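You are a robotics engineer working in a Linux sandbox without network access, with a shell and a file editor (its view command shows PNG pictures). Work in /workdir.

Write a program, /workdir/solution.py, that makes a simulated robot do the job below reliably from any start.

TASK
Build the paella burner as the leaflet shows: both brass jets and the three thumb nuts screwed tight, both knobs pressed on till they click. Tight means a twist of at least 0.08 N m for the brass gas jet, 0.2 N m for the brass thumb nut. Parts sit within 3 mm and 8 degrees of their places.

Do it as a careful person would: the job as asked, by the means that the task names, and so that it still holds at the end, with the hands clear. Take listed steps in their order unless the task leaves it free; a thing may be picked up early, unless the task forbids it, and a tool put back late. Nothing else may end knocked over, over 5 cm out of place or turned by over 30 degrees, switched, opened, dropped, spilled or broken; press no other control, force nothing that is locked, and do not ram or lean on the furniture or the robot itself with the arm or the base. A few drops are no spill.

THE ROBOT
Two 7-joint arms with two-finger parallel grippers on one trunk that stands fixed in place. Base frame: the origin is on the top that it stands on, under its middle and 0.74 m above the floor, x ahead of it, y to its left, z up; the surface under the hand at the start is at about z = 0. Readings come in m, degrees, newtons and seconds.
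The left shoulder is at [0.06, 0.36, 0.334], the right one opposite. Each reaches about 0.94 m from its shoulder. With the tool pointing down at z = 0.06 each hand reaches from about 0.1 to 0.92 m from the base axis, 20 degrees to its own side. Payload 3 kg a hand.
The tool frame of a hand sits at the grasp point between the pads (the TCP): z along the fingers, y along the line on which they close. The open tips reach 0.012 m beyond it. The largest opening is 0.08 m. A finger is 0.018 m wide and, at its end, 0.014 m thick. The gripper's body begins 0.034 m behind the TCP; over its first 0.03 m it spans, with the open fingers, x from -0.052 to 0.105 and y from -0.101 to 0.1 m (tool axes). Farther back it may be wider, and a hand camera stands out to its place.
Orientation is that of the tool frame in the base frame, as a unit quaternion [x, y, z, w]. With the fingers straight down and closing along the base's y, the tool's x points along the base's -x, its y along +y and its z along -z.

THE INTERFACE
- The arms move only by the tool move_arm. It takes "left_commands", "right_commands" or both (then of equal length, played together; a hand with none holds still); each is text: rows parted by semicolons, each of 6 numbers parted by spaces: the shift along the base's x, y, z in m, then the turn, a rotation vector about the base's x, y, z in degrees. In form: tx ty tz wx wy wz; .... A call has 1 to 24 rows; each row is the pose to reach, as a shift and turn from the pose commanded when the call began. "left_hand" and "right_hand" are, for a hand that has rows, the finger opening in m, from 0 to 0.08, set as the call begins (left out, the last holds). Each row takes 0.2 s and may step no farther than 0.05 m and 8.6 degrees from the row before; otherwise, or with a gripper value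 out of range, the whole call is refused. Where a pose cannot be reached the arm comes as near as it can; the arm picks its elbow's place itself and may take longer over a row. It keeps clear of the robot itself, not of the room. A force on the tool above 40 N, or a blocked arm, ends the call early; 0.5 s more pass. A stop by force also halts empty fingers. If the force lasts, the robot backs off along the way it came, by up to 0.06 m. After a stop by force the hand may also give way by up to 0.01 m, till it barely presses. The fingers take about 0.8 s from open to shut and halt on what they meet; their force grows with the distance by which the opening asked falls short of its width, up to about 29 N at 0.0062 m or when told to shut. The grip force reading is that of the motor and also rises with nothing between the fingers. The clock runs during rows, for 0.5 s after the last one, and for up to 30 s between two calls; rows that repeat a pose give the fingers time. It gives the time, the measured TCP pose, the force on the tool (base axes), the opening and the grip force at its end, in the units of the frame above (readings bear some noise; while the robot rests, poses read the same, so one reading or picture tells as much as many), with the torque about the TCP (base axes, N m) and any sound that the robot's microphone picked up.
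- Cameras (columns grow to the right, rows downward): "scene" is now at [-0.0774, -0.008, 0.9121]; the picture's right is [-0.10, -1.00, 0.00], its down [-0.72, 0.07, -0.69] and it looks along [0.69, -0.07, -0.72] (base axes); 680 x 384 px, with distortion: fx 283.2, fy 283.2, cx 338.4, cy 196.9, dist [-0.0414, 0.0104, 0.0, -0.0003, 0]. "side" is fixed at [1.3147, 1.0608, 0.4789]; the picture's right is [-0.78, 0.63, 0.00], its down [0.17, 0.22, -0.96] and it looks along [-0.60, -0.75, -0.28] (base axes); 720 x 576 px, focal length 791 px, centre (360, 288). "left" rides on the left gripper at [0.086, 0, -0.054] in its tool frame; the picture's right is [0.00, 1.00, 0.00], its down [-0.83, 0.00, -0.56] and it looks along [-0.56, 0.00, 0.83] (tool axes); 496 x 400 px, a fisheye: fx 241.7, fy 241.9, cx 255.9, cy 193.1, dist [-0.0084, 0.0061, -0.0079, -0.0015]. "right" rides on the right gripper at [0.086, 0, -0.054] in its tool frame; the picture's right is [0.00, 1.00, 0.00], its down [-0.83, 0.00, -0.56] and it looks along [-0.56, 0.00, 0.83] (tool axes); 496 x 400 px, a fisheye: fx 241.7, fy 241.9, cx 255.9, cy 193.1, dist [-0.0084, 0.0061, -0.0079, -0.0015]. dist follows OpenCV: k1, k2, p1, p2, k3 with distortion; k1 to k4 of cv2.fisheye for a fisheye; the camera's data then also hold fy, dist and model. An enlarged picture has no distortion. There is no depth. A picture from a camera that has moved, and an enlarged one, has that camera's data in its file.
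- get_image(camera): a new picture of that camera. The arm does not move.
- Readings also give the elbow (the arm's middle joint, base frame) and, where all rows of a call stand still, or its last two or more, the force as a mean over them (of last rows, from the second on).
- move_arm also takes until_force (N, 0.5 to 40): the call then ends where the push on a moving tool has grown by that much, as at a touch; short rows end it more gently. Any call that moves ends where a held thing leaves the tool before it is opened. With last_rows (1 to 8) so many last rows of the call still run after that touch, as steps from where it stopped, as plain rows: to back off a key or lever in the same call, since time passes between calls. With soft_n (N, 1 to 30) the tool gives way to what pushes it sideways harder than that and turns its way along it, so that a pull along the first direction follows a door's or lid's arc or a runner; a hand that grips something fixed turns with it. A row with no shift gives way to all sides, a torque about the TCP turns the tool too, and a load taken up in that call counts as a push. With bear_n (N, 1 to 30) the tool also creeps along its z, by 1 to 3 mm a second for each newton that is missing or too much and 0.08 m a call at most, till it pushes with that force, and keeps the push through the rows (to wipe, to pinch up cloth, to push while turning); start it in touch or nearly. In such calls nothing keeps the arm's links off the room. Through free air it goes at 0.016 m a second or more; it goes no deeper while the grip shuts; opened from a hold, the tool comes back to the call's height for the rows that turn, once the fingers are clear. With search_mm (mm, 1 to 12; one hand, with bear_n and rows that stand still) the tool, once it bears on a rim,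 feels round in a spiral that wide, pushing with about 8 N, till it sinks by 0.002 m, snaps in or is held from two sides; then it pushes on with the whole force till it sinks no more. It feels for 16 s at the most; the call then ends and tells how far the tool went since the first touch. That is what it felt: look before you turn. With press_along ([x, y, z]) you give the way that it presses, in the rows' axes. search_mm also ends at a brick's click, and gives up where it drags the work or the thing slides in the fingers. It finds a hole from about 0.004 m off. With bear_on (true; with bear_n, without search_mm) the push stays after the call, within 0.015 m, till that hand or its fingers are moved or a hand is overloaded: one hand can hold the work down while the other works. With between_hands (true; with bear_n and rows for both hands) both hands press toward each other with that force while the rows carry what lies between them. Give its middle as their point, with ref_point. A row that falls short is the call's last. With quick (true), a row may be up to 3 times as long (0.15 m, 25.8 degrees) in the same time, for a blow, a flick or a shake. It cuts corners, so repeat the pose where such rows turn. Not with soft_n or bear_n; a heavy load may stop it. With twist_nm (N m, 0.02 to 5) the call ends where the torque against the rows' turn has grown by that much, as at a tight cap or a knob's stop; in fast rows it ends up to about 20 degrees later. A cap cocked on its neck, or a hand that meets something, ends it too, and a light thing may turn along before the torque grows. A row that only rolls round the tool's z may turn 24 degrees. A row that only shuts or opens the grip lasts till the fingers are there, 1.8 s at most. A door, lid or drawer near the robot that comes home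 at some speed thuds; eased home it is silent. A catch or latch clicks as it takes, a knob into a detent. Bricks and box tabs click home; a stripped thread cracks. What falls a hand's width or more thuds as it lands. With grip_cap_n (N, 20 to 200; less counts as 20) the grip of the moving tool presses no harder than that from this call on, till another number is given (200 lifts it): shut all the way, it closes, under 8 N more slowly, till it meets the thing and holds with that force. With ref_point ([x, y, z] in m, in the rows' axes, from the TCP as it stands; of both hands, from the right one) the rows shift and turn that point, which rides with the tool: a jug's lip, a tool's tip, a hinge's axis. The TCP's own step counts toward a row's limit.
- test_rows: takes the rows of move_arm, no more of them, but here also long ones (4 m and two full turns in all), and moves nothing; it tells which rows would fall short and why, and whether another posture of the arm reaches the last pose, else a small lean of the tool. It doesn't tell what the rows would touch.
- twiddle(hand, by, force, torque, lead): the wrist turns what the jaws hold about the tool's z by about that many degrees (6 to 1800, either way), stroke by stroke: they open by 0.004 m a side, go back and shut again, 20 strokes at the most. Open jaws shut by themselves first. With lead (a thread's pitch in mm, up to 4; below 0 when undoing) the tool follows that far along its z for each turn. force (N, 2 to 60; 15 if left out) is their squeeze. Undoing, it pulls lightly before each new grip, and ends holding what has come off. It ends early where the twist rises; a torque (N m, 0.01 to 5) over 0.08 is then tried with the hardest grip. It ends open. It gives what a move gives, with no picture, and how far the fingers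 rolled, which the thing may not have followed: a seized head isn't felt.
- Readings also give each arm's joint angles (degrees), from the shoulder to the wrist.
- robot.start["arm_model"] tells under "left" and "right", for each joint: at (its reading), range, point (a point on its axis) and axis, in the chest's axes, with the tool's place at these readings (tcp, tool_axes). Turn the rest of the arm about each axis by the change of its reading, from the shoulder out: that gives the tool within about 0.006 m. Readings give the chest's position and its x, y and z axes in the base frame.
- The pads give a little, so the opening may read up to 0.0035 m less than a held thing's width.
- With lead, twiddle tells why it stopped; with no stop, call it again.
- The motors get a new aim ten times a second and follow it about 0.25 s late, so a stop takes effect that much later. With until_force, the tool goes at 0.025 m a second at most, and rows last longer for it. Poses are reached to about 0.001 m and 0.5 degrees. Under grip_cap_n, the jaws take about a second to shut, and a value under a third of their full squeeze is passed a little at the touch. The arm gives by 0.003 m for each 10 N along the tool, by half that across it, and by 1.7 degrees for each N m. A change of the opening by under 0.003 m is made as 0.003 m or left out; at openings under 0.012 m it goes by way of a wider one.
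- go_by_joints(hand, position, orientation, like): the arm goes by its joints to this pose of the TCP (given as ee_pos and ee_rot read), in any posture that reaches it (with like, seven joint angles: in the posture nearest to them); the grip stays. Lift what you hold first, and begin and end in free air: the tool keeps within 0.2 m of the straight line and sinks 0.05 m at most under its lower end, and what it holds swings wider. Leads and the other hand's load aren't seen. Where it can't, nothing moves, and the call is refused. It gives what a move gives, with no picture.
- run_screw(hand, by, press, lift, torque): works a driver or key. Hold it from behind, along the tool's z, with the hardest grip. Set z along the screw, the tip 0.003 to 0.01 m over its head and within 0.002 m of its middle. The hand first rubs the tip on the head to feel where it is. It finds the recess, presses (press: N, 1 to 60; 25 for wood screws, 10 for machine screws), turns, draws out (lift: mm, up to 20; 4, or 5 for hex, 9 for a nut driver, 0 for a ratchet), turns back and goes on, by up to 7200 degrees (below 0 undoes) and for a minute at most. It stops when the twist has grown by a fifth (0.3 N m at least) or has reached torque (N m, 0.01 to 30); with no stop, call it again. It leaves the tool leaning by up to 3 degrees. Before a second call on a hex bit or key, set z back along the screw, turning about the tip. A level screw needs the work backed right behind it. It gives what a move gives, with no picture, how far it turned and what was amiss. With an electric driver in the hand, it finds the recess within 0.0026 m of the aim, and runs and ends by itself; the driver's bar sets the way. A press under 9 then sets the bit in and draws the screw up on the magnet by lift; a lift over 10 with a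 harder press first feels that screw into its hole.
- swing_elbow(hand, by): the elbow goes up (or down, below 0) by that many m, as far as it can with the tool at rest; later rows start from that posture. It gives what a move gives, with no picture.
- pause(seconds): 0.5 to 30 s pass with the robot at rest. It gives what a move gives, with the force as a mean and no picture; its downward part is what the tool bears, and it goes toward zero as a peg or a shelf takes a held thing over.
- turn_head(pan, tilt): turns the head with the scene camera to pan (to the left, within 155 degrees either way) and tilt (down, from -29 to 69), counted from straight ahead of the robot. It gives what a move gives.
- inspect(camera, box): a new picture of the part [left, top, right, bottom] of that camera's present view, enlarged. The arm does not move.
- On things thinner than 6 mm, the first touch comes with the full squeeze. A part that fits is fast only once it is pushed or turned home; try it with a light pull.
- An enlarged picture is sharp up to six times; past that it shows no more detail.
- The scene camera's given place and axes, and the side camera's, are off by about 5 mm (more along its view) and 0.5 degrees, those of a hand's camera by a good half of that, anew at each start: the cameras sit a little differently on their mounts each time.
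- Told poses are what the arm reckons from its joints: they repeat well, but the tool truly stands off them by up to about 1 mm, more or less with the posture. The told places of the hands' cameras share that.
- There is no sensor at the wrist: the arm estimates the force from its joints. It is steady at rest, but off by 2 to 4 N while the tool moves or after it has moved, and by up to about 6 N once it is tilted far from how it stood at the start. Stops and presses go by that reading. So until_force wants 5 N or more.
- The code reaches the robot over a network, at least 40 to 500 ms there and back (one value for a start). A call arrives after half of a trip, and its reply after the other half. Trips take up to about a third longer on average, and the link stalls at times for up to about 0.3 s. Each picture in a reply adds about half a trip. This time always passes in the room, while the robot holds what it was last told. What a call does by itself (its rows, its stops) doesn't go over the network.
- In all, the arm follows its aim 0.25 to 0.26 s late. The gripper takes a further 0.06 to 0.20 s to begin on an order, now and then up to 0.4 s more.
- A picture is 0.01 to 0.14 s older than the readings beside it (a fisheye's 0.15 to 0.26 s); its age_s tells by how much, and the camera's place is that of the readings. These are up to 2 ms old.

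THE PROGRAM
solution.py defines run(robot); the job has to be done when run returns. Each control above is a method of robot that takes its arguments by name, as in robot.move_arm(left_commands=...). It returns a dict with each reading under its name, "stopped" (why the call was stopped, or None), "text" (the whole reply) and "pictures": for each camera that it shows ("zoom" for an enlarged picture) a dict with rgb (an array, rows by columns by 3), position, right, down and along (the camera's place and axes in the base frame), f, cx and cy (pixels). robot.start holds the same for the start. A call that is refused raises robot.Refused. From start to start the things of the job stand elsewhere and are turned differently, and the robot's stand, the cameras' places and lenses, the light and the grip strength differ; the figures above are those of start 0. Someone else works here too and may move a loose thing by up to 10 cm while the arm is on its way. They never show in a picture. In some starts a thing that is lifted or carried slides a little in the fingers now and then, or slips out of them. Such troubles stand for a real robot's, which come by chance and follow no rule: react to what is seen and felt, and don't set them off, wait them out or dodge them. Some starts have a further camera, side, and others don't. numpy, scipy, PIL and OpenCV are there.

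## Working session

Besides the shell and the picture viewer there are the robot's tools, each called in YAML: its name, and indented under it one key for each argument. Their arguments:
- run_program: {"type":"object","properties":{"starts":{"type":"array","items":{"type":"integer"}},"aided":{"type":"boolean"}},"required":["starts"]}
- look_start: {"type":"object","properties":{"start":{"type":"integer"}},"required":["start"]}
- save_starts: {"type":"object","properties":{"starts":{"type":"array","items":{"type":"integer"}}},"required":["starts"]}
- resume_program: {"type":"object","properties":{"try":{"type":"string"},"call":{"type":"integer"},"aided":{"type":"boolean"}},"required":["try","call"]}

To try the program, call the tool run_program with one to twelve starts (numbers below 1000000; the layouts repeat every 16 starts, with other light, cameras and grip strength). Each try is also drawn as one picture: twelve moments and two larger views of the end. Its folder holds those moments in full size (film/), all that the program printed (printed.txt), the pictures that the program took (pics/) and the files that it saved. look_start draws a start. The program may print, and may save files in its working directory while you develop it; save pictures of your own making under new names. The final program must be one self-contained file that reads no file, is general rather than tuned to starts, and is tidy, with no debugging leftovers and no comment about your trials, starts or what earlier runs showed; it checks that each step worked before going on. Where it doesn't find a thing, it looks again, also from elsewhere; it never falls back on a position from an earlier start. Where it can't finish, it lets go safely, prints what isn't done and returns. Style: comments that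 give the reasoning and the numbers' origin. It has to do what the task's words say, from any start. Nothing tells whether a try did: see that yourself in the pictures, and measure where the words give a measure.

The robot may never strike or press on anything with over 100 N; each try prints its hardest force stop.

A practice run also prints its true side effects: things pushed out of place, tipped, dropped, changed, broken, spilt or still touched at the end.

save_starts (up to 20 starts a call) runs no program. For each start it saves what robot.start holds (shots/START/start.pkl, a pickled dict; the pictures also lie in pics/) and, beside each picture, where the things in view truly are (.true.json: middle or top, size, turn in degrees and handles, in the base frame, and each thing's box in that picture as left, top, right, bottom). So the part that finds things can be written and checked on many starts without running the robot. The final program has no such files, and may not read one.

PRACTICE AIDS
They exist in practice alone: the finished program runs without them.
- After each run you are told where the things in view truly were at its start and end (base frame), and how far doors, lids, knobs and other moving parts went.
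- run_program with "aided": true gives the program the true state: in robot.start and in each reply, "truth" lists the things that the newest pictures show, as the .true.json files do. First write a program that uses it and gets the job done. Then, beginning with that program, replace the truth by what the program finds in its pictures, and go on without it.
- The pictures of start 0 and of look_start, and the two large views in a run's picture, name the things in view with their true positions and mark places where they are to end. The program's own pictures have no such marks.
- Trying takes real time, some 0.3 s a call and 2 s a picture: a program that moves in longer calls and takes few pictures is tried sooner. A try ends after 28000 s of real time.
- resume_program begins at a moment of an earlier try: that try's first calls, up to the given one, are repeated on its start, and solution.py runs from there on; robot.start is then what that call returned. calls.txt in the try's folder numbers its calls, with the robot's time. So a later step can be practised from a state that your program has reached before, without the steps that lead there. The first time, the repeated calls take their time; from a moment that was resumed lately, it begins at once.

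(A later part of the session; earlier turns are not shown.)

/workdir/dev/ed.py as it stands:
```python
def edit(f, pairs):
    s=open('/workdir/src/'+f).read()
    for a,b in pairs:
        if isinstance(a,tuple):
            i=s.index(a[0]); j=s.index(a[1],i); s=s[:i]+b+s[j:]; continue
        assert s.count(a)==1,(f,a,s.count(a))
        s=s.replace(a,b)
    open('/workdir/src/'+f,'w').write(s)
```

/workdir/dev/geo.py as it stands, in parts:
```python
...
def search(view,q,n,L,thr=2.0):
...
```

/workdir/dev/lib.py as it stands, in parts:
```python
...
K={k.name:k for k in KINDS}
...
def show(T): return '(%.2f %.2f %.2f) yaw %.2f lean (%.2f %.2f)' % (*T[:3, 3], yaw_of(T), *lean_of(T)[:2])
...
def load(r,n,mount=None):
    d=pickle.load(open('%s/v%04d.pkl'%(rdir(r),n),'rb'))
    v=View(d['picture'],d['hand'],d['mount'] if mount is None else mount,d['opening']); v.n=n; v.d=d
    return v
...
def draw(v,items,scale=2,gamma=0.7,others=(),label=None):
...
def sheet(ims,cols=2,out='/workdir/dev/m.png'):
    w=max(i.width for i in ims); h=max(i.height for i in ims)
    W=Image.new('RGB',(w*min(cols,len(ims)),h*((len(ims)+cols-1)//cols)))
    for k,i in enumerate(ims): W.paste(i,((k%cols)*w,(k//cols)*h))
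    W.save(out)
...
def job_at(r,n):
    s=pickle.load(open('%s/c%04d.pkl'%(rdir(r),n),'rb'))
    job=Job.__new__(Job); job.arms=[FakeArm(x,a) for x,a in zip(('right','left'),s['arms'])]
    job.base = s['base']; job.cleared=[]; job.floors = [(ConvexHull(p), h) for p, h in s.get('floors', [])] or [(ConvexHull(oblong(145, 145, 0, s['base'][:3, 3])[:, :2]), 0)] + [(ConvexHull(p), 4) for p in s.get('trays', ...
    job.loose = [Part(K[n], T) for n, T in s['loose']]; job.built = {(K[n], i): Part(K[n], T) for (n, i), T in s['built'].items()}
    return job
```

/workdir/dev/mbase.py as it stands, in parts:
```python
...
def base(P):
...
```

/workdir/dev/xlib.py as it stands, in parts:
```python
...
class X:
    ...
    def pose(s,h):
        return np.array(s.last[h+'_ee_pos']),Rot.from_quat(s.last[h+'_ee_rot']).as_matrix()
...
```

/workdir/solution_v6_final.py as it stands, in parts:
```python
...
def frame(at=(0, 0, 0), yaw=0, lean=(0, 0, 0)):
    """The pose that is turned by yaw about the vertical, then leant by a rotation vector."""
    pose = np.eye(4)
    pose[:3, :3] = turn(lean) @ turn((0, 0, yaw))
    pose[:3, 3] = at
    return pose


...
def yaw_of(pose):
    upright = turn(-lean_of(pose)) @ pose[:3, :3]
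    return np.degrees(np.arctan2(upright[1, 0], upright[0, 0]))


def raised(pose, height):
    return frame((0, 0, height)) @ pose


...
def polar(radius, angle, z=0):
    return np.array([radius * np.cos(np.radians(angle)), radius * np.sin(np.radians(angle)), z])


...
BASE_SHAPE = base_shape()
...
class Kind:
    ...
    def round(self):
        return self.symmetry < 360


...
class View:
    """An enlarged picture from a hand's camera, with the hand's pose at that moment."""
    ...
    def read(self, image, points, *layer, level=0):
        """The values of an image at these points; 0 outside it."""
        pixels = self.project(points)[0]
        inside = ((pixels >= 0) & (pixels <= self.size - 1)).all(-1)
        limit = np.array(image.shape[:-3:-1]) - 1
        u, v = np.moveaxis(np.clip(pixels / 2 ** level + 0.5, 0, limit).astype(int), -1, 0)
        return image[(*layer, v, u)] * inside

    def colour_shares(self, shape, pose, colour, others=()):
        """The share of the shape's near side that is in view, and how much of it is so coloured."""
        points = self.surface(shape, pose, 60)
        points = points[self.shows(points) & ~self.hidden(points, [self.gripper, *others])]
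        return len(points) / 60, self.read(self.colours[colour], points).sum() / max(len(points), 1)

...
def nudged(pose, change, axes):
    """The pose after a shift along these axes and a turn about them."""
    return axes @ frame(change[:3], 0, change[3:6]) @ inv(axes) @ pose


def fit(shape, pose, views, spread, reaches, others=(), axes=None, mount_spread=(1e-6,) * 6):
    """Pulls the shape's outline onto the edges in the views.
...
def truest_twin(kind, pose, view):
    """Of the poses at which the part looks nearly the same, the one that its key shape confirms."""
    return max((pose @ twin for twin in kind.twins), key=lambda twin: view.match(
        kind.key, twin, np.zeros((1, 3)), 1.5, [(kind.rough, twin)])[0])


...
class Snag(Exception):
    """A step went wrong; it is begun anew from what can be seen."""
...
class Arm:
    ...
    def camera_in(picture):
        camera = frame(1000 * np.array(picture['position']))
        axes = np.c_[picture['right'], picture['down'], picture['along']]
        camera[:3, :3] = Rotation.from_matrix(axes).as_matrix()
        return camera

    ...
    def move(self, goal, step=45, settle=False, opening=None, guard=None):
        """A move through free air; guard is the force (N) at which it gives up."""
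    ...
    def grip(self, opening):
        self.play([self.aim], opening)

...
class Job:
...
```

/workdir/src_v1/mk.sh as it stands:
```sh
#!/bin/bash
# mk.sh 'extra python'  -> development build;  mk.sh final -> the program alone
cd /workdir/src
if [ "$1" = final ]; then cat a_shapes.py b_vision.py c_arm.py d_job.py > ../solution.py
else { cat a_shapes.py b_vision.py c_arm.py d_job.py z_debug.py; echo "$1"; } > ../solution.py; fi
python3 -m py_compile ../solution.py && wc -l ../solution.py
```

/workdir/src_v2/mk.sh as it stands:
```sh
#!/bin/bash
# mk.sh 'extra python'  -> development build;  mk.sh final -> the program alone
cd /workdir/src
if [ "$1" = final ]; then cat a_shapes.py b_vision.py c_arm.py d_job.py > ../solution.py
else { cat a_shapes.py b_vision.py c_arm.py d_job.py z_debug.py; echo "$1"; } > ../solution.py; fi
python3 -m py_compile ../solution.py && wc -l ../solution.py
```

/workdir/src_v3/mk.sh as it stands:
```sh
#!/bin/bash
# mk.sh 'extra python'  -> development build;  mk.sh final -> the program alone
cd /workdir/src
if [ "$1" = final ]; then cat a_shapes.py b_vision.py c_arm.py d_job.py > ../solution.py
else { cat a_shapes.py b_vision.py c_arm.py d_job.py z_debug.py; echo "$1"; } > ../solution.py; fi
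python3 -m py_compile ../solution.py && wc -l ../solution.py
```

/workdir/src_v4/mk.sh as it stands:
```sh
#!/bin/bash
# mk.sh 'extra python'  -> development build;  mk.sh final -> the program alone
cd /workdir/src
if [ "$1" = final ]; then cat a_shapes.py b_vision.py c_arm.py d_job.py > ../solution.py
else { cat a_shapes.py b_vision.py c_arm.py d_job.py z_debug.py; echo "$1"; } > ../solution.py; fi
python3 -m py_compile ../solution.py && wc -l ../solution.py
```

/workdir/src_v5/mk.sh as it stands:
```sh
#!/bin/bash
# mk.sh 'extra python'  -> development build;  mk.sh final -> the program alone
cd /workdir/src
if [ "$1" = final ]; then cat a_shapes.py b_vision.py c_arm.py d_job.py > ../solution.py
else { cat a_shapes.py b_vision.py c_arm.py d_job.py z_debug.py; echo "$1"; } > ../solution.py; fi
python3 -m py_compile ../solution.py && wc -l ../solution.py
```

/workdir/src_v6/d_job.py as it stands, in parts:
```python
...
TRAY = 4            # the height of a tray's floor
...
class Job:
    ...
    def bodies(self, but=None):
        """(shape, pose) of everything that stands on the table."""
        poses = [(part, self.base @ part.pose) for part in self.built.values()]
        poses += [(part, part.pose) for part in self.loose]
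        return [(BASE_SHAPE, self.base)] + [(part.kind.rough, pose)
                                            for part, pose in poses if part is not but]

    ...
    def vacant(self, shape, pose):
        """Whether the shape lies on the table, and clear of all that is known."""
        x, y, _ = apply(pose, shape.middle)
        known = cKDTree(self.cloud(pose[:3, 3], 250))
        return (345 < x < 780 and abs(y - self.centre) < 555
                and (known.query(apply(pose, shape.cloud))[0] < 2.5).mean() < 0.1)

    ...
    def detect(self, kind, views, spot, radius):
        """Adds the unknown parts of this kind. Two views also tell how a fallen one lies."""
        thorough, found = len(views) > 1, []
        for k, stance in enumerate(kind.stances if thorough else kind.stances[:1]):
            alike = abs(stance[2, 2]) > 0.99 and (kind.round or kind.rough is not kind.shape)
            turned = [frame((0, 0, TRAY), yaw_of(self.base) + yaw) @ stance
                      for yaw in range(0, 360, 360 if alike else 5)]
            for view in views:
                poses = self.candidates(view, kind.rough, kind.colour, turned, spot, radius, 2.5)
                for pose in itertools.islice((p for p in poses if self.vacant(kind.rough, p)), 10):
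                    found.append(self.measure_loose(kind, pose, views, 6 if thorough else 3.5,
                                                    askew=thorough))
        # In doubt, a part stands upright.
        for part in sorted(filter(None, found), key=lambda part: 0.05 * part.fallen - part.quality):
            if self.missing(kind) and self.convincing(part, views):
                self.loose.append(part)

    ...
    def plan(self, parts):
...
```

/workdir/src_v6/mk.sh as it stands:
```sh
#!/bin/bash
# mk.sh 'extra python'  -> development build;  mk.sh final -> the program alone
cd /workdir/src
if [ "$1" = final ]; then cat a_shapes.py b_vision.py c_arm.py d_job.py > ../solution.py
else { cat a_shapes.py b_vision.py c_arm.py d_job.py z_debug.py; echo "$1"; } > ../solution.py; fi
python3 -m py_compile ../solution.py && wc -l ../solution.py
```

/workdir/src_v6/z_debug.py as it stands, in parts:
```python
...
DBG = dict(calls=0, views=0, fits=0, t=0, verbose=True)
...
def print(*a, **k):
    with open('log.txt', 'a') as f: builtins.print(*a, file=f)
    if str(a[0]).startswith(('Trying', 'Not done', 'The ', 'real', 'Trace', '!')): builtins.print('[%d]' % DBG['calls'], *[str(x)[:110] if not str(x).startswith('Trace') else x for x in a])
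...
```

```bash
cd /workdir; python3 - <<'E'
from PIL import Image, ImageDraw
import numpy as np
ims=[]
for n in (369,370,377,381,382,391,392,398,400):
    im=Image.open('runs/043_start32/pics/%03d_zoom.png'%n).convert('RGB'); im=Image.fromarray((255*(np.array(im)/255.)**.6).astype(np.uint8)); im.thumbnail((460,460)); ImageDraw.Draw(im).text((3,3),str(n),fill=(255,255,0)); ims.append(im)
W=Image.new('RGB',(1380,1380))
for k,i in enumerate(ims): W.paste(i,((k%3)*460,(k//3)*460))
W.save('dev/m.png')
E
cd src; ./mk.sh "STOP=lambda job: job.snags>=4 or job.due[0].name=='pan rest'"
```

```text
1834 ../solution.py
```

View /workdir/dev/m.png

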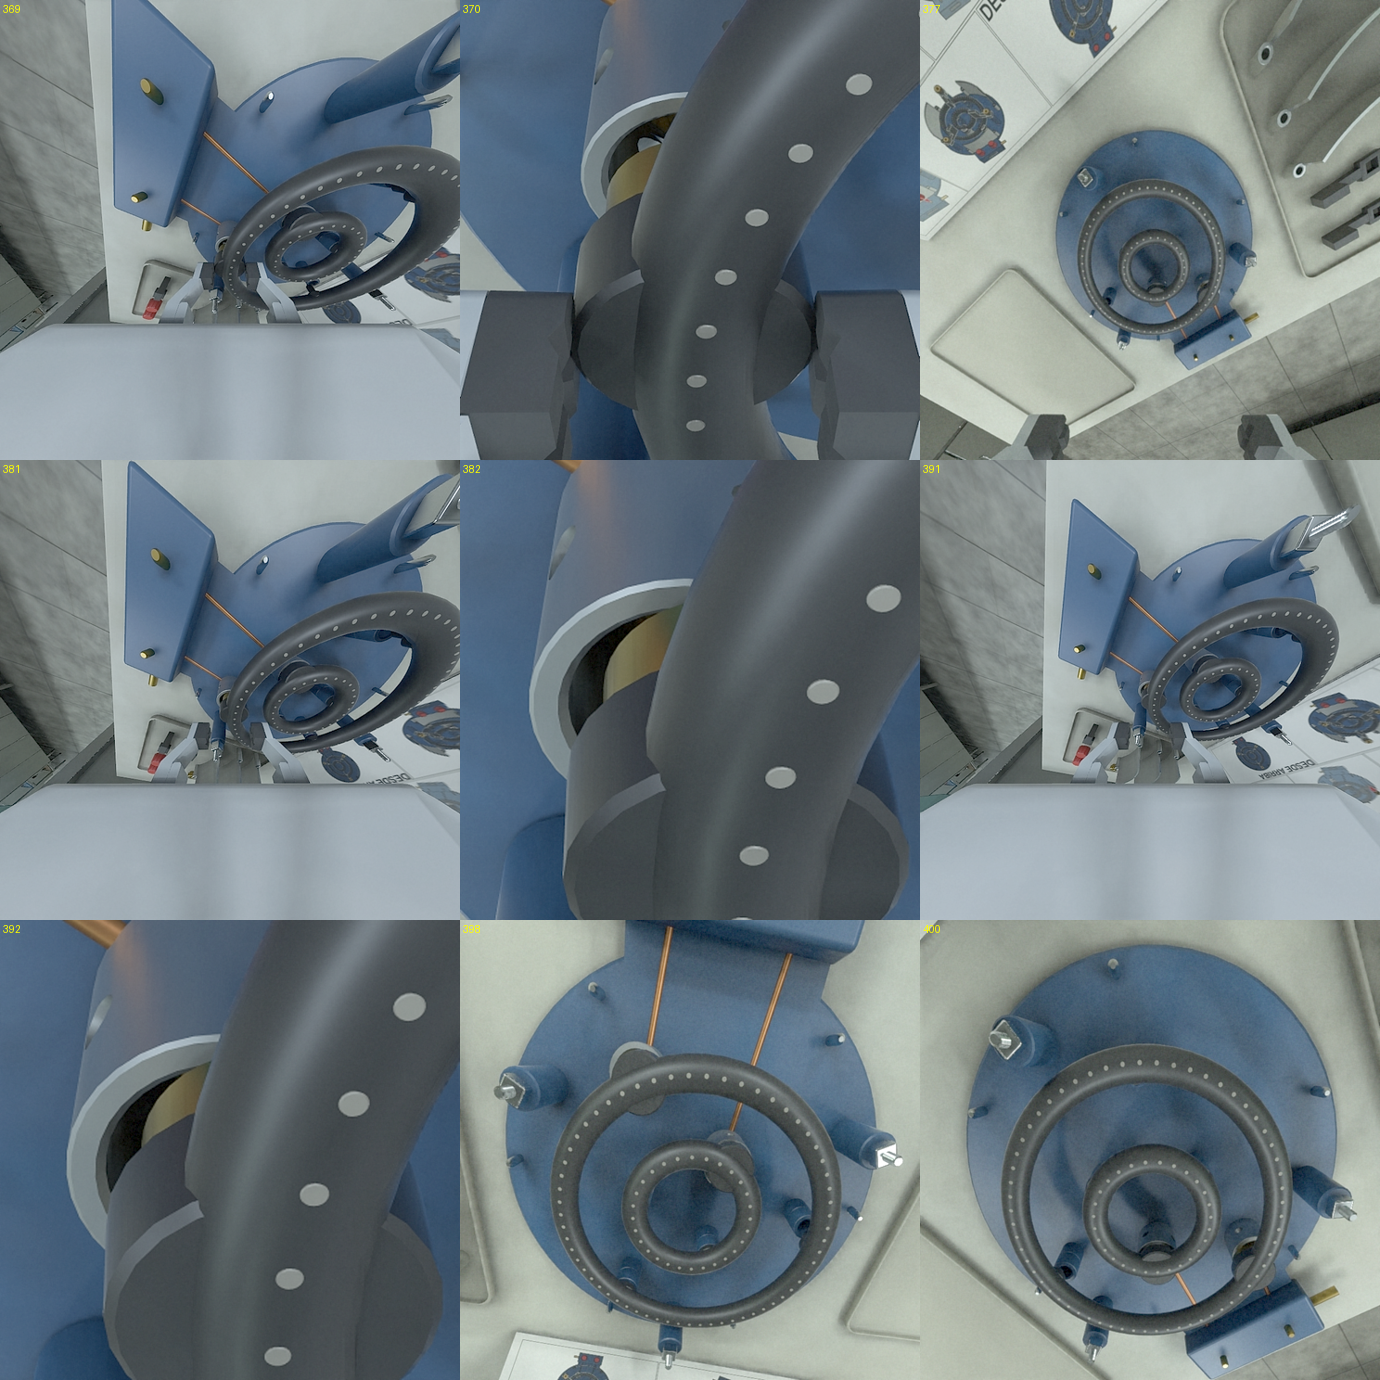

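run_program:
  starts: [32]
  aided: true

```text
start 32: the program ran to its end; ended at 600 s after 337 calls; force stops 0; side effects: none; picture: runs/044_start32/film.png
truly, at the start (base frame, m): paella burner base middle [0.536, 0.034, 0.045], turned 90.0 degrees; air collar middle [0.657, -0.26, 0.022], turned 90.0 degrees; small burner ring middle [0.506, -0.286, 0.019], turned -30.0 degrees; air collar middle [0.657, -0.195, 0.022], turned 90.0 degrees; large burner ring middle [0.506, -0.284, 0.019], turned 30.0 degrees; iron pan rest middle [0.575, 0.285, 0.022], turned 89.0 degrees; wind guard middle [0.517, 0.307, 0.039], turned 89.0 degrees; iron pan rest middle [0.577, 0.407, 0.022], turned 89.0 degrees; wind guard middle [0.462, 0.308, 0.039], turned 89.0 degrees; iron pan rest middle [0.635, 0.284, 0.022], turned 89.0 degrees; wind guard middle [0.407, 0.309, 0.039], turned 89.0 degrees; brass gas jet middle [0.657, -0.375, 0.014], turned 90.0 degrees; red gas knob middle [0.637, 0.373, 0.015], turned 89.0 degrees; brass gas jet middle [0.657, -0.32, 0.014], turned 90.0 degrees; red gas knob middle [0.638, 0.435, 0.015], turned 89.0 degrees; brass thumb nut middle [0.524, 0.437, 0.012], turned 89.0 degrees
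truly, at the end (base frame, m): paella burner base middle [0.536, 0.033, 0.045], turned 90.0 degrees; air collar middle [0.585, 0.077, 0.028], turned 179.0 degrees; small burner ring middle [0.512, 0.032, 0.05], turned -30.0 degrees; air collar middle [0.544, 0.013, 0.028], turned 91.0 degrees; large burner ring middle [0.512, 0.034, 0.05], turned 30.0 degrees; iron pan rest middle [0.575, 0.285, 0.022], turned 89.0 degrees; wind guard middle [0.517, 0.307, 0.039], turned 89.0 degrees; iron pan rest middle [0.577, 0.407, 0.022], turned 89.0 degrees; wind guard middle [0.462, 0.308, 0.039], turned 89.0 degrees; iron pan rest middle [0.635, 0.284, 0.022], turned 89.0 degrees; wind guard middle [0.407, 0.309, 0.039], turned 89.0 degrees; brass gas jet middle [0.544, 0.013, 0.027], turned 80.0 degrees; red gas knob middle [0.637, 0.373, 0.015], turned 89.0 degrees; brass gas jet middle [0.585, 0.077, 0.027], turned 163.0 degrees; red gas knob middle [0.638, 0.435, 0.015], turned 89.0 degrees; brass thumb nut middle [0.524, 0.437, 0.012], turned 89.0 degrees
[337] real time 783 cpu 81 views 56 t 600
```

```bash
cd /workdir; python3 - <<'E'
import glob,re
for f in sorted(glob.glob('runs/*/log.txt')):
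    L=open(f).read().split('\n'); pick=None; picked=None
    for i,l in enumerate(L):
        if re.search(r'\] pick ',l): pick=l
        if '] picked' in l: picked=l
        if 'held thing left' in l and 'move_arm' in l:
            m=re.search(r'\[(\d+) (\d+)s\] move_arm (\w+) (\{.*?\}) (\(.*?\))',l)
            p=pick and re.search(r'pick (.*?) (left|right) seat (\w+).*?(\(.*?\)).*-> (\(.*?\))',pick)
            q=picked and re.search(r'\[(\d+) (\d+)s\]',picked)
            print(f.split('/')[1], p and p.group(1), 'dcalls',q and int(m.group(1))-int(q.group(1)),'dt',q and int(m.group(2))-int(q.group(2)), 'at',m.group(5),'from',p and p.group(4),'to',p and p.group(5))
E
```

```text
030_start18 pan rest dcalls 24 dt 45 at (597.30 427.50 34.20) from (598.36 426.89 18.10) to (594.65 131.53 80.20)
030_start18 pan rest dcalls 1 dt 1 at (597.30 253.50 123.20) from (598.32 252.60 41.98) to (520.14 -251.74 42.50)
030_start21 thumb nut dcalls 1 dt 2 at (533.20 340.30 135.40) from (533.14 339.40 20.57) to (571.88 32.42 94.14)
031_start2 pan rest dcalls 1 dt 1 at (467.40 -251.90 133.80) from (468.16 -252.22 18.63) to (410.68 25.54 80.50)
031_start4 air collar dcalls 1 dt 1 at (599.50 248.50 57.50) from (599.91 248.79 37.13) to (599.91 248.79 37.13)
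031_start4 small ring dcalls 1 dt 1 at (536.60 -404.80 145.50) from (537.19 -404.92 30.21) to (541.35 -89.64 61.40)
031_start6 thumb nut dcalls 1 dt 2 at (427.20 333.60 138.50) from (428.07 333.39 24.96) to (428.07 333.39 24.96)
032_start4 small ring dcalls 1 dt 2 at (536.60 -404.20 136.30) from (537.03 -404.40 30.02) to (540.57 -89.81 61.19)
032_start6 knob dcalls 16 dt 36 at (584.00 -534.80 339.00) from (656.75 348.50 23.58) to (656.75 348.50 23.58)
032_start8 thumb nut dcalls 1 dt 2 at (414.50 330.80 138.10) from (416.22 330.07 25.10) to (416.22 330.07 25.10)
033_start1 large ring dcalls 13 dt 29 at (568.40 -324.80 46.80) from (568.41 -324.34 30.63) to (567.77 -323.95 30.50)
033_start1 large ring dcalls 1 dt 2 at (586.00 -443.90 55.50) from (587.16 -444.23 30.29) to (586.59 -444.08 30.50)
033_start14 large ring dcalls 1 dt 0 at (564.40 -318.70 47.50) from (564.28 -318.94 30.70) to (564.19 -319.77 30.50)
033_start3 air collar dcalls 1 dt 2 at (656.20 -295.20 151.30) from (658.00 -294.95 35.02) to (596.21 -29.84 43.85)
033_start7 large ring dcalls 1 dt 1 at (589.00 -235.70 136.00) from (589.35 -235.67 30.61) to (567.31 79.01 61.54)
```

```bash
cd /workdir; tail -22 runs/044_start32/log.txt | cut -c1-250; ls runs/044_start32/pics | grep png | tail -8 | tr '\n' ' '; python3 - <<'E'
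from PIL import Image, ImageDraw
import numpy as np,glob,json
ims=[]
fs=['runs/043_start32/pics/%03d_zoom.png'%n for n in (361,369,370)]+sorted(glob.glob('runs/044_start32/pics/*zoom.png'))[-5:-2]
for f in fs:
    im=Image.open(f).convert('RGB'); im=Image.fromarray((255*(np.array(im)/255.)**.6).astype(np.uint8)); im.thumbnail((496,496)); ImageDraw.Draw(im).text((3,3),f[5:],fill=(255,255,0)); ims.append(im); print(f,open(f[:-3]+'json').read())
W=Image.new('RGB',(1488,992))
for k,i in enumerate(ims): W.paste(i,((k%3)*496,(k//3)*496))
W.save('dev/m.png')
E
```

```text
[310 551s]   fit#363 measure_base/line_up/insert/advance base [309, 310] (509.15 33.01 -0.02) yaw 0.06 lean (0.01 -0.02) q 0.84
[313 559s] == checkpoint secure
[316 561s]   fit#364 measure_base/secure/advance base [315, 316] (509.06 32.99 0.03) yaw 0.08 lean (0.04 -0.04) q 0.87
[316 561s]   fit#365 (0 of 1) secure small ring [315, 316] (509.00 33.45 35.13) yaw -29.90 lean (0.02 0.06) q 0.96
Fitted: small ring, 0.5 mm from its place.
[316 561s] == checkpoint fetch large ring
[319 566s] pick large ring right seat 0 merit 6.1  (579.65 -240.87 30.68) yaw 120.07 lean (0.11 -0.15) -> (585.17 77.06 61.61) yaw 120.08 lean (0.04 -0.04)
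[322 574s]   fit#368 (0 of 1) measure_loose large ring~ [322] (503.21 -285.25 3.54) yaw 30.10 lean (0.05 0.02) q 0.95
[322 574s]   fit#369 measure_loose/pick/fetch large ring [322] (503.16 -285.31 3.56) yaw 30.04 lean (0.11 0.01) q 0.93
[322 574s]   fit#370 (0 of 1) measure_loose large ring~ [319, 322] (503.55 -284.98 3.91) yaw 30.13 lean (0.09 -0.12) q 0.95
[322 574s]   fit#371 measure_loose/pick/fetch large ring [319, 322] (503.56 -284.97 3.92) yaw 30.04 lean (0.11 -0.10) q 0.96
[326 582s] picked w 29.5 (-0.07 88.07 -26.12) yaw -89.96 lean (0.16 0.13) q [11.2, 27.8, 1.5, 129.5, -1.6, 22.7, -106.1] grip 43.1
[326 582s] == checkpoint held
[331 590s]   fit#372 (0 of 1) measure_held large ring [330, 331] (0.00 88.13 -26.01) yaw -90.14 lean (0.41 0.03) q 0.93
[331 590s]   fit#373 measure_base/line_up/insert/advance base [330, 331] (509.07 32.83 -0.01) yaw 0.07 lean (0.05 0.01) q 0.9
[334 598s] == checkpoint secure
[337 600s]   fit#374 measure_base/secure/advance base [336, 337] (509.04 32.70 0.17) yaw 0.08 lean (0.02 -0.00) q 0.89
[337 600s]   fit#375 (0 of 1) secure large ring [336, 337] (509.34 32.53 35.21) yaw 30.18 lean (0.06 0.10) q 0.95
Fitted: large ring, 0.5 mm from its place.
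[337 600s] == checkpoint fetch pan rest
[337 600s] halted
real time 783 cpu 81 views 56 t 600
353_zoom.png 354_zoom.png 358_zoom.png 361_zoom.png 369_zoom.png 370_zoom.png 376_zoom.png 377_zoom.png runs/043_start32/pics/361_zoom.png {"position": [0.6223, -0.3163, 0.1205], "right": [-0.8684, -0.4959, 0.0008], "down": [-0.4097, 0.7184, 0.5622], "along": [-0.2792, 0.4879, -0.827], "f": 115.6, "cx": 247.8, "cy": 247.8, "age_s": 0.225}
runs/043_start32/pics/369_zoom.png {"position": [0.6309, 0.003, 0.14], "right": [-0.8612, -0.5082, 0.0135], "down": [-0.4141, 0.7167, 0.5611], "along": [-0.2948, 0.4776, -0.8276], "f": 115.6, "cx": 247.8, "cy": 247.8, "age_s": 0.226}
runs/043_start32/pics/370_zoom.png {"position": [0.6309, 0.0029, 0.1399], "right": [-0.8613, -0.5079, 0.0135], "down": [-0.4139, 0.7168, 0.5611], "along": [-0.2947, 0.4777, -0.8276], "f": 890.6, "cx": 251.7, "cy": 45.4, "age_s": 0.219}
runs/044_start32/pics/361_zoom.png {"position": [0.623, -0.3155, 0.1203], "right": [-0.8658, -0.5003, -0.0037], "down": [-0.4149, 0.714, 0.5639], "along": [-0.2796, 0.4899, -0.8257], "f": 115.6, "cx": 247.8, "cy": 247.8, "age_s": 0.198}
runs/044_start32/pics/369_zoom.png {"position": [0.6292, 0.0029, 0.1384], "right": [-0.8638, -0.5038, -0.0057], "down": [-0.4193, 0.7127, 0.5624], "along": [-0.2793, 0.4882, -0.8268], "f": 115.6, "cx": 247.8, "cy": 247.8, "age_s": 0.207}
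runs/044_start32/pics/370_zoom.png {"position": [0.6292, 0.0029, 0.1383], "right": [-0.8638, -0.5038, -0.0057], "down": [-0.4193, 0.7127, 0.5624], "along": [-0.2793, 0.4882, -0.8268], "f": 888.9, "cx": 242.9, "cy": 41.4, "age_s": 0.2}
```

View /workdir/dev/m.png

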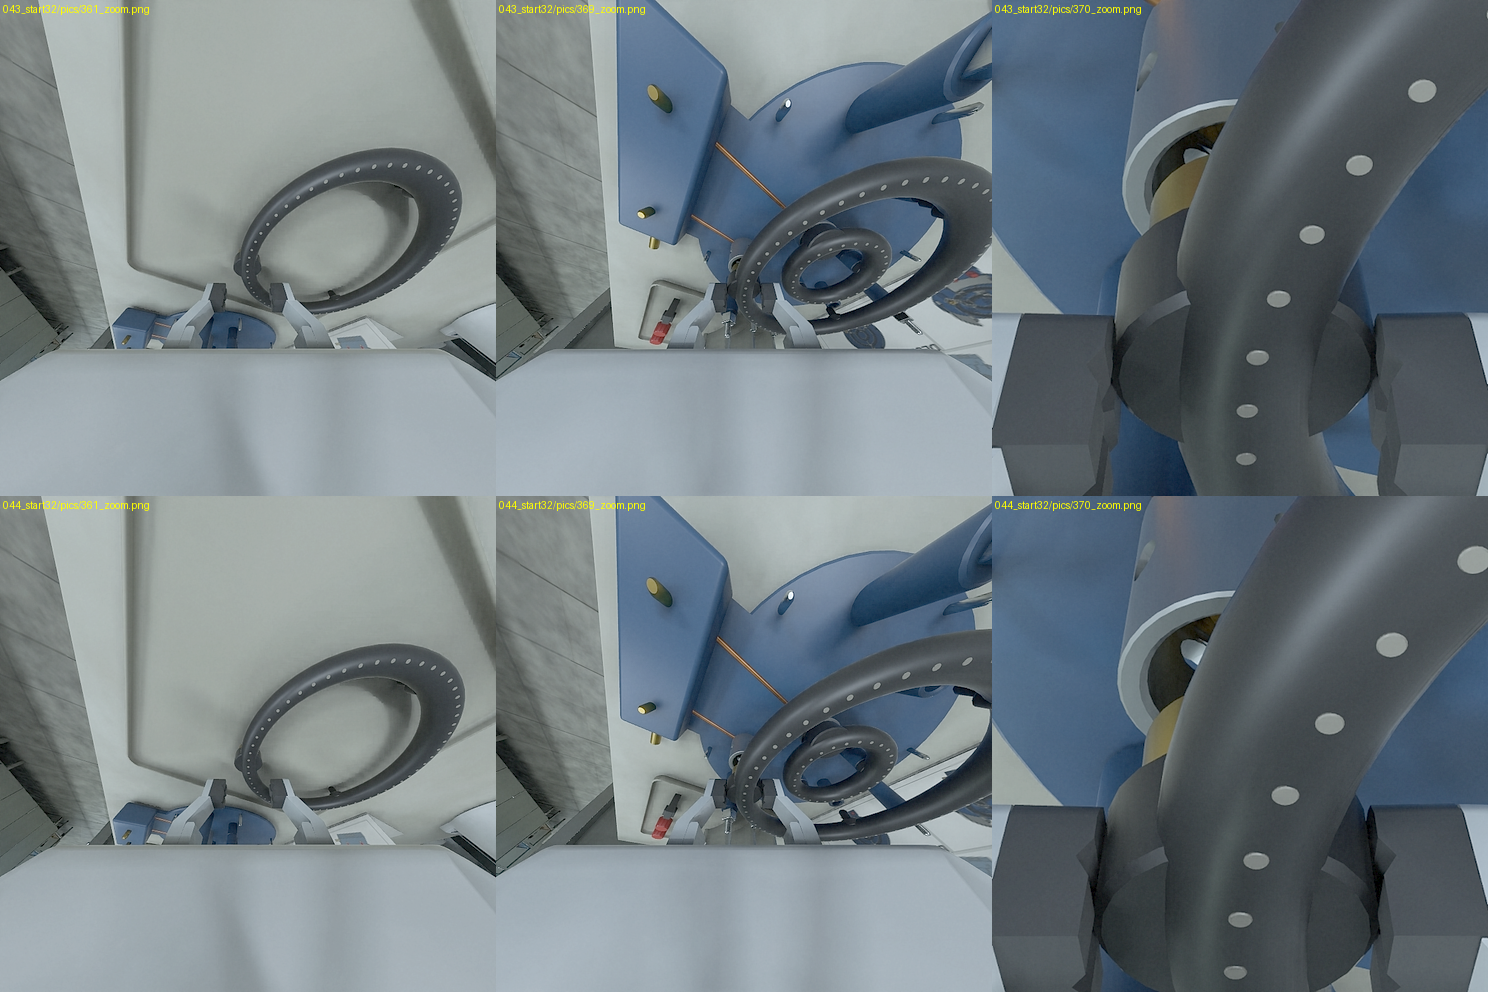

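```bash
cd /workdir; python3 - <<'E'
import glob,re,collections
N=collections.Counter()
for f in sorted(glob.glob('runs/0[23]*/log.txt')):
    if int(f[5:8])<25: continue
    L=open(f).read().split('\n'); picked=None
    for i,l in enumerate(L):
        m=re.search(r'\] pick (.*?) (left|right) seat (\w+)',l)
        if m: name=m.group(1); seat=m.group(3)
        m=re.search(r'\] picked w \S+ \((\S+) (\S+) (\S+)\)',l)
        if m: picked=[float(x) for x in m.groups()] if seat!='None' else None; N[name]+=picked is not None
        m=re.search(r'measure_held (.*?) \[.*?\] \((\S+) (\S+) (\S+)\) (yaw.*)',l)
        if m and picked:
            d=[float(x)-p for x,p in zip(m.groups()[1:4],picked)]
            if max(map(abs,d))>2: print(f[5:-8],name,['%.1f'%x for x in d],m.group(5), '|', [x[:70] for x in L[i+1:i+9] if x.startswith(('Try','Fitted'))][:1])
            picked=None
print(N)
E
cat > dev/x15.py <<'E'
exec(open('/workdir/dev/lib.py').read())
d=pickle.load(open('/workdir/runs/044_start32/v0330.pkl','rb')); mount=d['mount']
s=pickle.load(open('/workdir/runs/044_start32/c0326.pkl','rb')); told=s['arms'][0][2]
def pic(n,op):
    j=json.load(open('/workdir/runs/043_start32/pics/%03d_zoom.json'%n)); j['rgb']=np.array(Image.open('/workdir/runs/043_start32/pics/%03d_zoom.png'%n).convert('RGB'))
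    v=View(j,Arm.camera_in(j)@inv(told),mount,op); v.n=n; return v
if __name__=='__main__':
    k=K['large ring']; V=[pic(369,29.5),pic(370,29.5)]; hand=V[0].hand; held=s['held']['part'][1]
    for sl in (0,3,6,9,12):
        p,q=fit(k.shape,nudged(hand@held,(0,0,-sl,0,0,0),hand),V,(0.7,.5,2,2,3,2),(4,2.5,1.5,1,.7,.6),axes=hand); print(sl,show(inv(hand)@p),'|',show(p),q)
    V=[pic(381,38),pic(382,38),pic(398,80),pic(400,80)]
    p,q=fit(k.rough,frame((506,31,44),28),V[2:],(4,4,4,6,6,6),(8,5,3,1.5,1)); print(show(p),q)
    p,q=fit(k.shape,p,V,(4,4,4,6,6,6),(3,1.5,1,.7)); print(show(p),q)
E
python3 dev/x15.py
```

```text
030_start19 small ring ['0.6', '-0.3', '-4.9'] yaw -91.87 lean (-0.39 0.31) q 0.96 | []
030_start21 wind guard ['0.5', '0.6', '-11.4'] yaw 94.85 lean (0.20 0.13) q 0.96 | []
030_start24 small ring ['-0.1', '-0.3', '-2.1'] yaw -90.62 lean (-0.29 0.50) q 0.91 | []
032_start4 wind guard ['0.1', '-0.2', '-13.8'] yaw -90.04 lean (0.14 -0.22) q 0.96 | []
032_start8 large ring ['0.0', '0.9', '-7.5'] yaw 89.92 lean (2.58 -0.44) q 0.93 | []
034_start14 large ring ['-0.4', '1.5', '-7.6'] yaw 89.80 lean (2.99 -0.27) q 0.93 | []
Counter({'pan rest': 97, 'thumb nut': 87, 'wind guard': 82, 'jet': 75, 'air collar': 64, 'knob': 50, 'small ring': 38, 'large ring': 34})
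0 (-0.18 88.50 -25.76) yaw -89.83 lean (1.88 0.68) | (510.56 30.84 60.45) yaw 30.77 lean (-2.04 1.82) 0.3558504221954162
3 (-0.60 87.90 -29.53) yaw -89.82 lean (-0.04 1.88) | (511.25 30.76 56.68) yaw 30.79 lean (-2.09 -0.44) 0.3735224586288416
6 (4.21 87.47 -34.90) yaw -93.13 lean (-0.13 1.73) | (509.12 35.07 51.29) yaw 27.48 lean (-1.92 -0.44) 0.5729047072330654
9 (5.57 86.83 -38.06) yaw -93.78 lean (-2.29 -0.05) | (508.95 36.53 48.12) yaw 26.82 lean (0.72 -1.39) 0.93279258400927
12 (-0.08 87.01 -38.25) yaw -89.63 lean (-2.24 -0.93) | (511.67 31.58 47.95) yaw 30.96 lean (1.44 -0.91) 0.49434389140271495
(506.43 29.77 40.20) yaw 27.35 lean (-2.73 -6.37) 0.516245487364621
(507.84 31.62 41.35) yaw 26.89 lean (-2.82 -4.92) 0.48250460405156537
```

```bash
cd /workdir; python3 - <<'E'
exec(open('/workdir/dev/ed.py').read())
edit('d_job.py',[("""        thorough, found = len(views) > 1, []
        for k, stance in enumerate(kind.stances if thorough else kind.stances[:1]):
            alike = abs(stance[2, 2]) > 0.99 and (kind.round or kind.rough is not kind.shape)
            turned = [frame((0, 0, TRAY), yaw_of(self.base) + yaw) @ stance
""","""        thorough, found = len(views) > 1, []
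        stances = [raised(stance, TRAY) for stance in kind.stances]
        # One that was dropped over the base may be perched there, a little higher than its seat.
        stances.append(raised(kind.stances[0], kind.seats[0][2, 3] + kind.entry / 2))
        for stance in stances if thorough else stances[:1]:
            alike = abs(stance[2, 2]) > 0.99 and (kind.round or kind.rough is not kind.shape)
            turned = [frame(yaw=yaw_of(self.base) + yaw) @ stance
""")])
E
cat > dev/x16.py <<'E'
src=open('/workdir/dev/x15.py').read().split("if __name__")[0]; exec(src)
job=job_at('044_start32',326); k=K['large ring']
V=[pic(398,80),pic(400,80)]
ml=job.measure_loose
def m(*a,**kw):
    r=ml(*a,**kw); print('  ',show(a[1]),'->',r and (show(r.pose),round(r.quality,2), job.vacant(k.rough,r.pose), [v.colour_shares(k.shape,r.pose,k.colour,job.bodies()) for v in V])); return r
job.measure_loose=m
t=time.time(); job.detect(k,V,np.array((585,77)),180); print(time.time()-t)
P=[p for p in job.loose if p.kind is k]
for p in P: print(show(p.pose),p.quality,p.fallen,p.middle)
if P:
    pl=job.plan(P); print(pl and (pl.merit,pl.arm.side,pl.seat,show(P[0].pose@pl.grasp.pose)))
    sheet([draw(v,[(k.shape,P[0].pose)],1.5,others=job.bodies(P[0])) for v in V])
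E
python3 dev/x16.py
```

```text
   (486.95 7.00 4.00) yaw 0.08 lean (0.00 0.00) -> False
   (479.45 27.00 4.00) yaw 0.08 lean (0.00 0.00) -> False
   (491.95 39.50 4.00) yaw 0.08 lean (0.00 0.00) -> False
   (476.95 14.50 4.00) yaw 0.08 lean (0.00 0.00) -> False
   (479.45 -8.00 4.00) yaw 0.08 lean (0.00 0.00) -> False
   (506.95 24.50 4.00) yaw 0.08 lean (0.00 0.00) -> False
   (539.45 7.00 4.00) yaw 0.08 lean (0.00 0.00) -> False
   (516.95 14.50 4.00) yaw 0.08 lean (0.00 0.00) -> False
   (561.95 29.50 4.00) yaw 0.08 lean (0.00 0.00) -> False
   (566.95 17.00 4.00) yaw 0.08 lean (0.00 0.00) -> False
   (549.45 22.00 4.00) yaw 0.08 lean (0.00 0.00) -> False
   (504.45 29.50 41.00) yaw 0.08 lean (0.00 0.00) -> ('(505.38 29.50 37.66) yaw 27.76 lean (-2.60 -4.45)', np.float64(0.57), np.True_, [(0.9833333333333333, np.float64(0.9152542372881356)), (1.0, np.float64(0.8333333333333334))])
   (514.45 44.50 41.00) yaw 0.08 lean (0.00 0.00) -> False
   (514.45 22.00 41.00) yaw 0.08 lean (0.00 0.00) -> False
   (524.45 34.50 41.00) yaw 0.08 lean (0.00 0.00) -> False
   (491.95 34.50 41.00) yaw 0.08 lean (0.00 0.00) -> False
   (526.95 19.50 41.00) yaw 0.08 lean (0.00 0.00) -> False
   (509.45 29.50 41.00) yaw 0.08 lean (0.00 0.00) -> ('(509.78 28.81 38.63) yaw 27.73 lean (-2.30 -3.83)', np.float64(0.55), np.True_, [(1.0, np.float64(0.8166666666666667)), (1.0, np.float64(0.9666666666666667))])
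   (524.45 32.00 41.00) yaw 0.08 lean (0.00 0.00) -> False
   (516.95 42.00 41.00) yaw 0.08 lean (0.00 0.00) -> False
   (519.45 19.50 41.00) yaw 0.08 lean (0.00 0.00) -> False
   (514.45 7.00 41.00) yaw 0.08 lean (0.00 0.00) -> False
14.760112762451172
```

```bash
cd /workdir; cat > dev/x17.py <<'E'
src=open('/workdir/dev/x15.py').read().split("if __name__")[0]; exec(src)
job=job_at('044_start32',326); k=K['large ring']
V=[pic(398,80),pic(400,80)]; O=job.bodies()
print(fit(BASE_SHAPE,job.base,V,(3,3,1,.1,.1,1),(5,3,1.8,1,.7),O[1:])[1])
R=[]
for z in (41,47):
  for lx in (-6,0,6):
    for ly in (-6,0,6):
        T=frame((507,31,z),28,(lx,ly,0)); p,q=fit(k.rough,T,V,(4,4,4,6,6,6),(6,3.6,1.5),O,axes=T); p2,q2=fit(k.shape,truest_twin(k,p,V[1]),V,(4,4,4,6,6,6),(1.5,1,.7),O,axes=p)
        print(z,lx,ly,show(p),round(q,2),'|',show(p2),round(q2,2)); R.append((q2,p2))
p=max(R,key=lambda r:r[0])[1]
sheet([draw(v,[(k.shape,p)],1.5,others=O) for v in V])
E
python3 dev/x17.py
```

```text
0.48605200945626476
41 -6 -6 (506.44 29.73 39.99) yaw 27.42 lean (-2.86 -6.39) 0.5 | (506.53 29.52 40.22) yaw 27.57 lean (-2.56 -6.10) 0.47
41 -6 0 (507.42 31.01 38.81) yaw 27.23 lean (-5.67 -4.25) 0.46 | (507.42 31.16 39.42) yaw 24.40 lean (-5.42 -4.64) 0.45
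41 -6 6 (508.86 31.17 37.19) yaw 29.12 lean (-8.29 3.47) 0.37 | (509.04 31.49 37.51) yaw 26.33 lean (-8.26 2.89) 0.37
41 0 -6 (506.49 29.79 40.07) yaw 27.31 lean (-2.80 -6.42) 0.51 | (506.47 29.58 40.08) yaw 27.37 lean (-2.67 -6.13) 0.48
41 0 0 (506.30 29.65 40.12) yaw 27.55 lean (-2.36 -6.08) 0.51 | (506.49 29.46 40.32) yaw 27.57 lean (-2.37 -6.12) 0.48
41 0 6 (508.85 29.08 37.03) yaw 29.36 lean (-2.01 0.35) 0.48 | (508.98 29.19 37.21) yaw 28.74 lean (-2.15 0.31) 0.47
41 6 -6 (505.86 29.84 39.45) yaw 28.59 lean (2.77 -4.29) 0.41 | (505.96 29.82 39.36) yaw 28.62 lean (3.28 -4.28) 0.36
41 6 0 (507.63 28.72 39.66) yaw 30.05 lean (4.02 -1.73) 0.4 | (507.83 28.70 39.67) yaw 30.32 lean (3.71 -1.95) 0.4
41 6 6 (508.18 28.93 38.28) yaw 29.28 lean (2.53 0.63) 0.36 | (508.92 28.78 38.47) yaw 29.35 lean (0.96 -0.57) 0.43
47 -6 -6 (506.44 29.71 40.17) yaw 27.36 lean (-2.88 -6.37) 0.51 | (506.51 29.50 40.31) yaw 27.64 lean (-2.45 -6.07) 0.47
47 -6 0 (504.72 30.62 44.85) yaw 26.34 lean (-3.75 -2.61) 0.36 | (504.52 30.38 45.33) yaw 26.45 lean (-3.67 -3.23) 0.38
47 -6 6 (507.10 32.77 44.24) yaw 27.85 lean (-8.23 5.95) 0.31 | (507.14 32.91 44.05) yaw 24.61 lean (-7.72 5.69) 0.29
47 0 -6 (506.20 31.43 42.82) yaw 26.77 lean (-0.62 -6.11) 0.43 | (506.54 31.13 41.78) yaw -60.41 lean (-1.53 -5.92) 0.44
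47 0 0 (505.73 31.25 42.94) yaw 27.22 lean (0.18 -5.27) 0.42 | (506.09 30.72 41.79) yaw 27.20 lean (-0.99 -6.16) 0.43
47 0 6 (506.77 28.86 45.04) yaw 29.72 lean (1.32 4.59) 0.29 | (507.05 27.94 44.92) yaw 29.85 lean (1.22 3.92) 0.34
47 6 -6 (505.83 31.43 43.65) yaw 26.07 lean (0.82 -5.67) 0.39 | (506.03 31.23 42.56) yaw 28.40 lean (-0.56 -5.99) 0.44
47 6 0 (506.57 29.50 44.37) yaw 28.71 lean (4.75 -2.54) 0.35 | (506.55 29.31 43.98) yaw -57.97 lean (4.82 -2.74) 0.36
47 6 6 (506.21 29.01 43.86) yaw 30.16 lean (6.27 1.80) 0.36 | (506.30 28.72 43.37) yaw 30.11 lean (5.94 0.81) 0.37
```

View /workdir/dev/m.png

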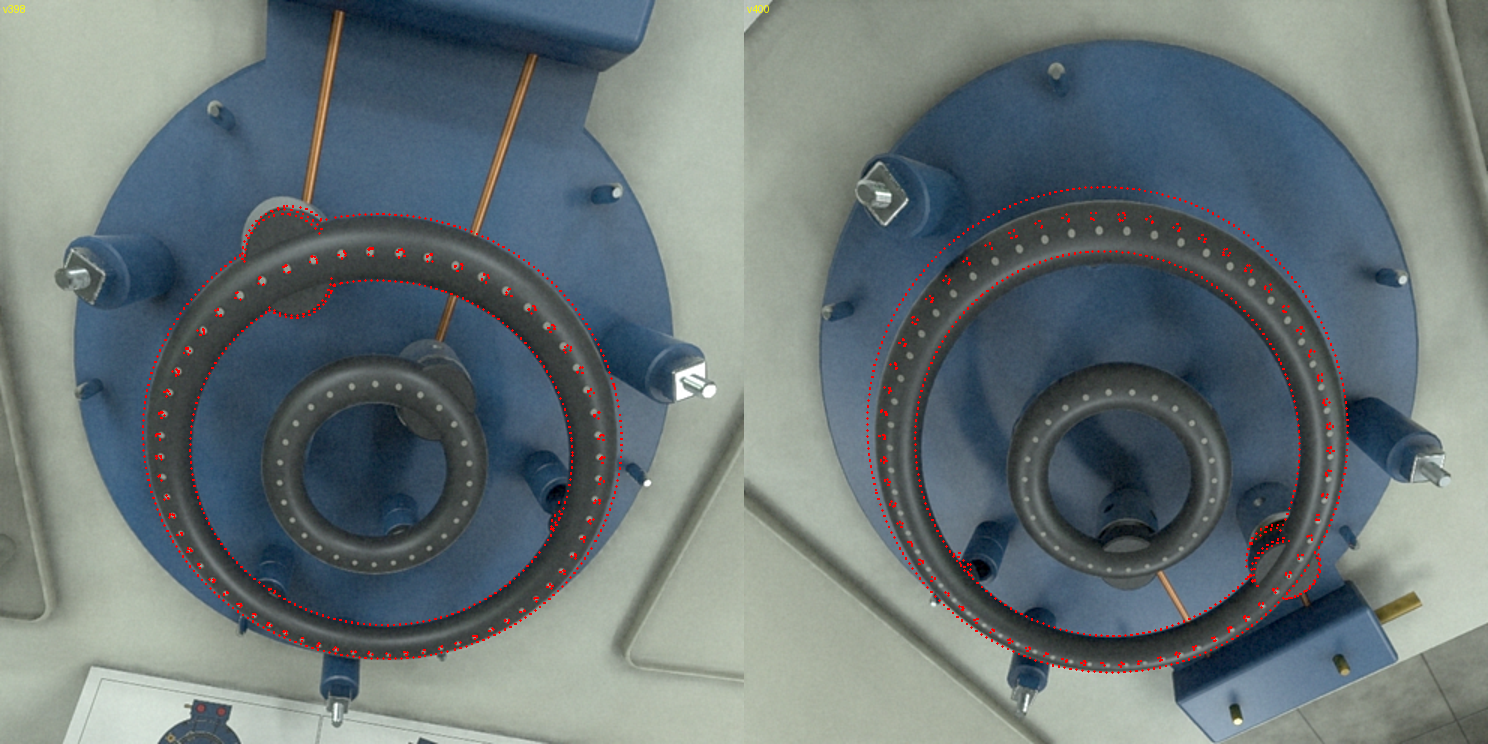

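```bash
cd /workdir; sed -i "s/^job=job_at('044_start32',326); k=K\['large ring'\]/job=job_at('044_start32',326); k=K['large ring']; mount,told=s['arms'][1][1:3]/" dev/x16.py dev/x17.py; python3 dev/x17.py | head -6; python3 dev/x16.py | grep -v False
```

```text
0.7149712092130518
41 -6 -6 (508.12 30.12 43.05) yaw 27.65 lean (-2.80 -4.46) 0.88 | (508.07 30.06 43.12) yaw 27.72 lean (-2.57 -4.38) 0.92
41 -6 0 (508.12 30.13 43.05) yaw 27.65 lean (-2.82 -4.46) 0.89 | (508.07 30.06 43.12) yaw 27.72 lean (-2.57 -4.39) 0.92
41 -6 6 (507.62 30.11 41.73) yaw 27.84 lean (-3.35 -3.36) 0.68 | (508.08 30.06 43.12) yaw 27.73 lean (-2.55 -4.39) 0.92
41 0 -6 (508.13 30.12 43.06) yaw 27.68 lean (-2.75 -4.46) 0.88 | (508.08 30.06 43.13) yaw 27.73 lean (-2.56 -4.39) 0.92
41 0 0 (508.12 30.13 43.07) yaw 27.65 lean (-2.77 -4.44) 0.88 | (508.08 30.06 43.12) yaw 27.72 lean (-2.57 -4.39) 0.92
   (506.95 29.50 41.00) yaw 0.08 lean (0.00 0.00) -> ('(508.07 30.06 43.13) yaw 27.72 lean (-2.56 -4.38)', np.float64(0.92), np.True_, [(1.0, np.float64(0.8833333333333333)), (1.0, np.float64(0.9166666666666666))])
   (506.95 32.00 41.00) yaw 0.08 lean (0.00 0.00) -> ('(508.07 30.06 43.12) yaw 27.72 lean (-2.57 -4.39)', np.float64(0.92), np.True_, [(1.0, np.float64(0.8833333333333333)), (1.0, np.float64(0.9166666666666666))])
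14.471117496490479
(np.float64(3.9534725271521665), 'left', 0, '(583.79 72.28 73.64) yaw -62.28 lean (-2.57 -4.39)')
```

```bash
cd /workdir/src; cat > sab4.txt <<'E'
_line_up = Job.line_up
def line_up(job):
    seated = _line_up(job); plan = job.held; kind = plan.part.kind; arm = plan.arm
    if 'rng' not in DBG:
        DBG['rng'] = r = np.random.default_rng(int(job.base[0, 3]) + 1000 * int(abs(job.base[1, 3])))
        DBG['todo'] = {'large ring' if r.random() < 0.6 else 'small ring', *map(str, r.permutation(['jet', 'air collar', 'pan rest', 'thumb nut', 'wind guard', 'knob'])[:2])}
    if kind.name in DBG['todo']:
        r = DBG['rng']; DBG['todo'].remove(kind.name)
        d = np.r_[polar(r.uniform(2, 7), r.uniform(0, 360), kind.entry + 6), r.uniform(-2, 2, 3)]
        print('! let go', kind.name, np.round(d, 1))
        arm.move(nudged(seated, d, frame(seated[:3, 3])), step=5, settle=True, guard=12)
        arm.grip(plan.grasp.wide); arm.move(raised(arm.aim, 25), step=5); arm.grip(0)
        raise Snag('(sabotage)')
    return seated
Job.line_up = line_up
STOP = lambda job: DBG.get('todo') == set() and not job.held and not job.placed and not job.snags or job.snags > 5
E
./mk.sh "$(cat sab4.txt)"
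```

```text
1852 ../solution.py
```

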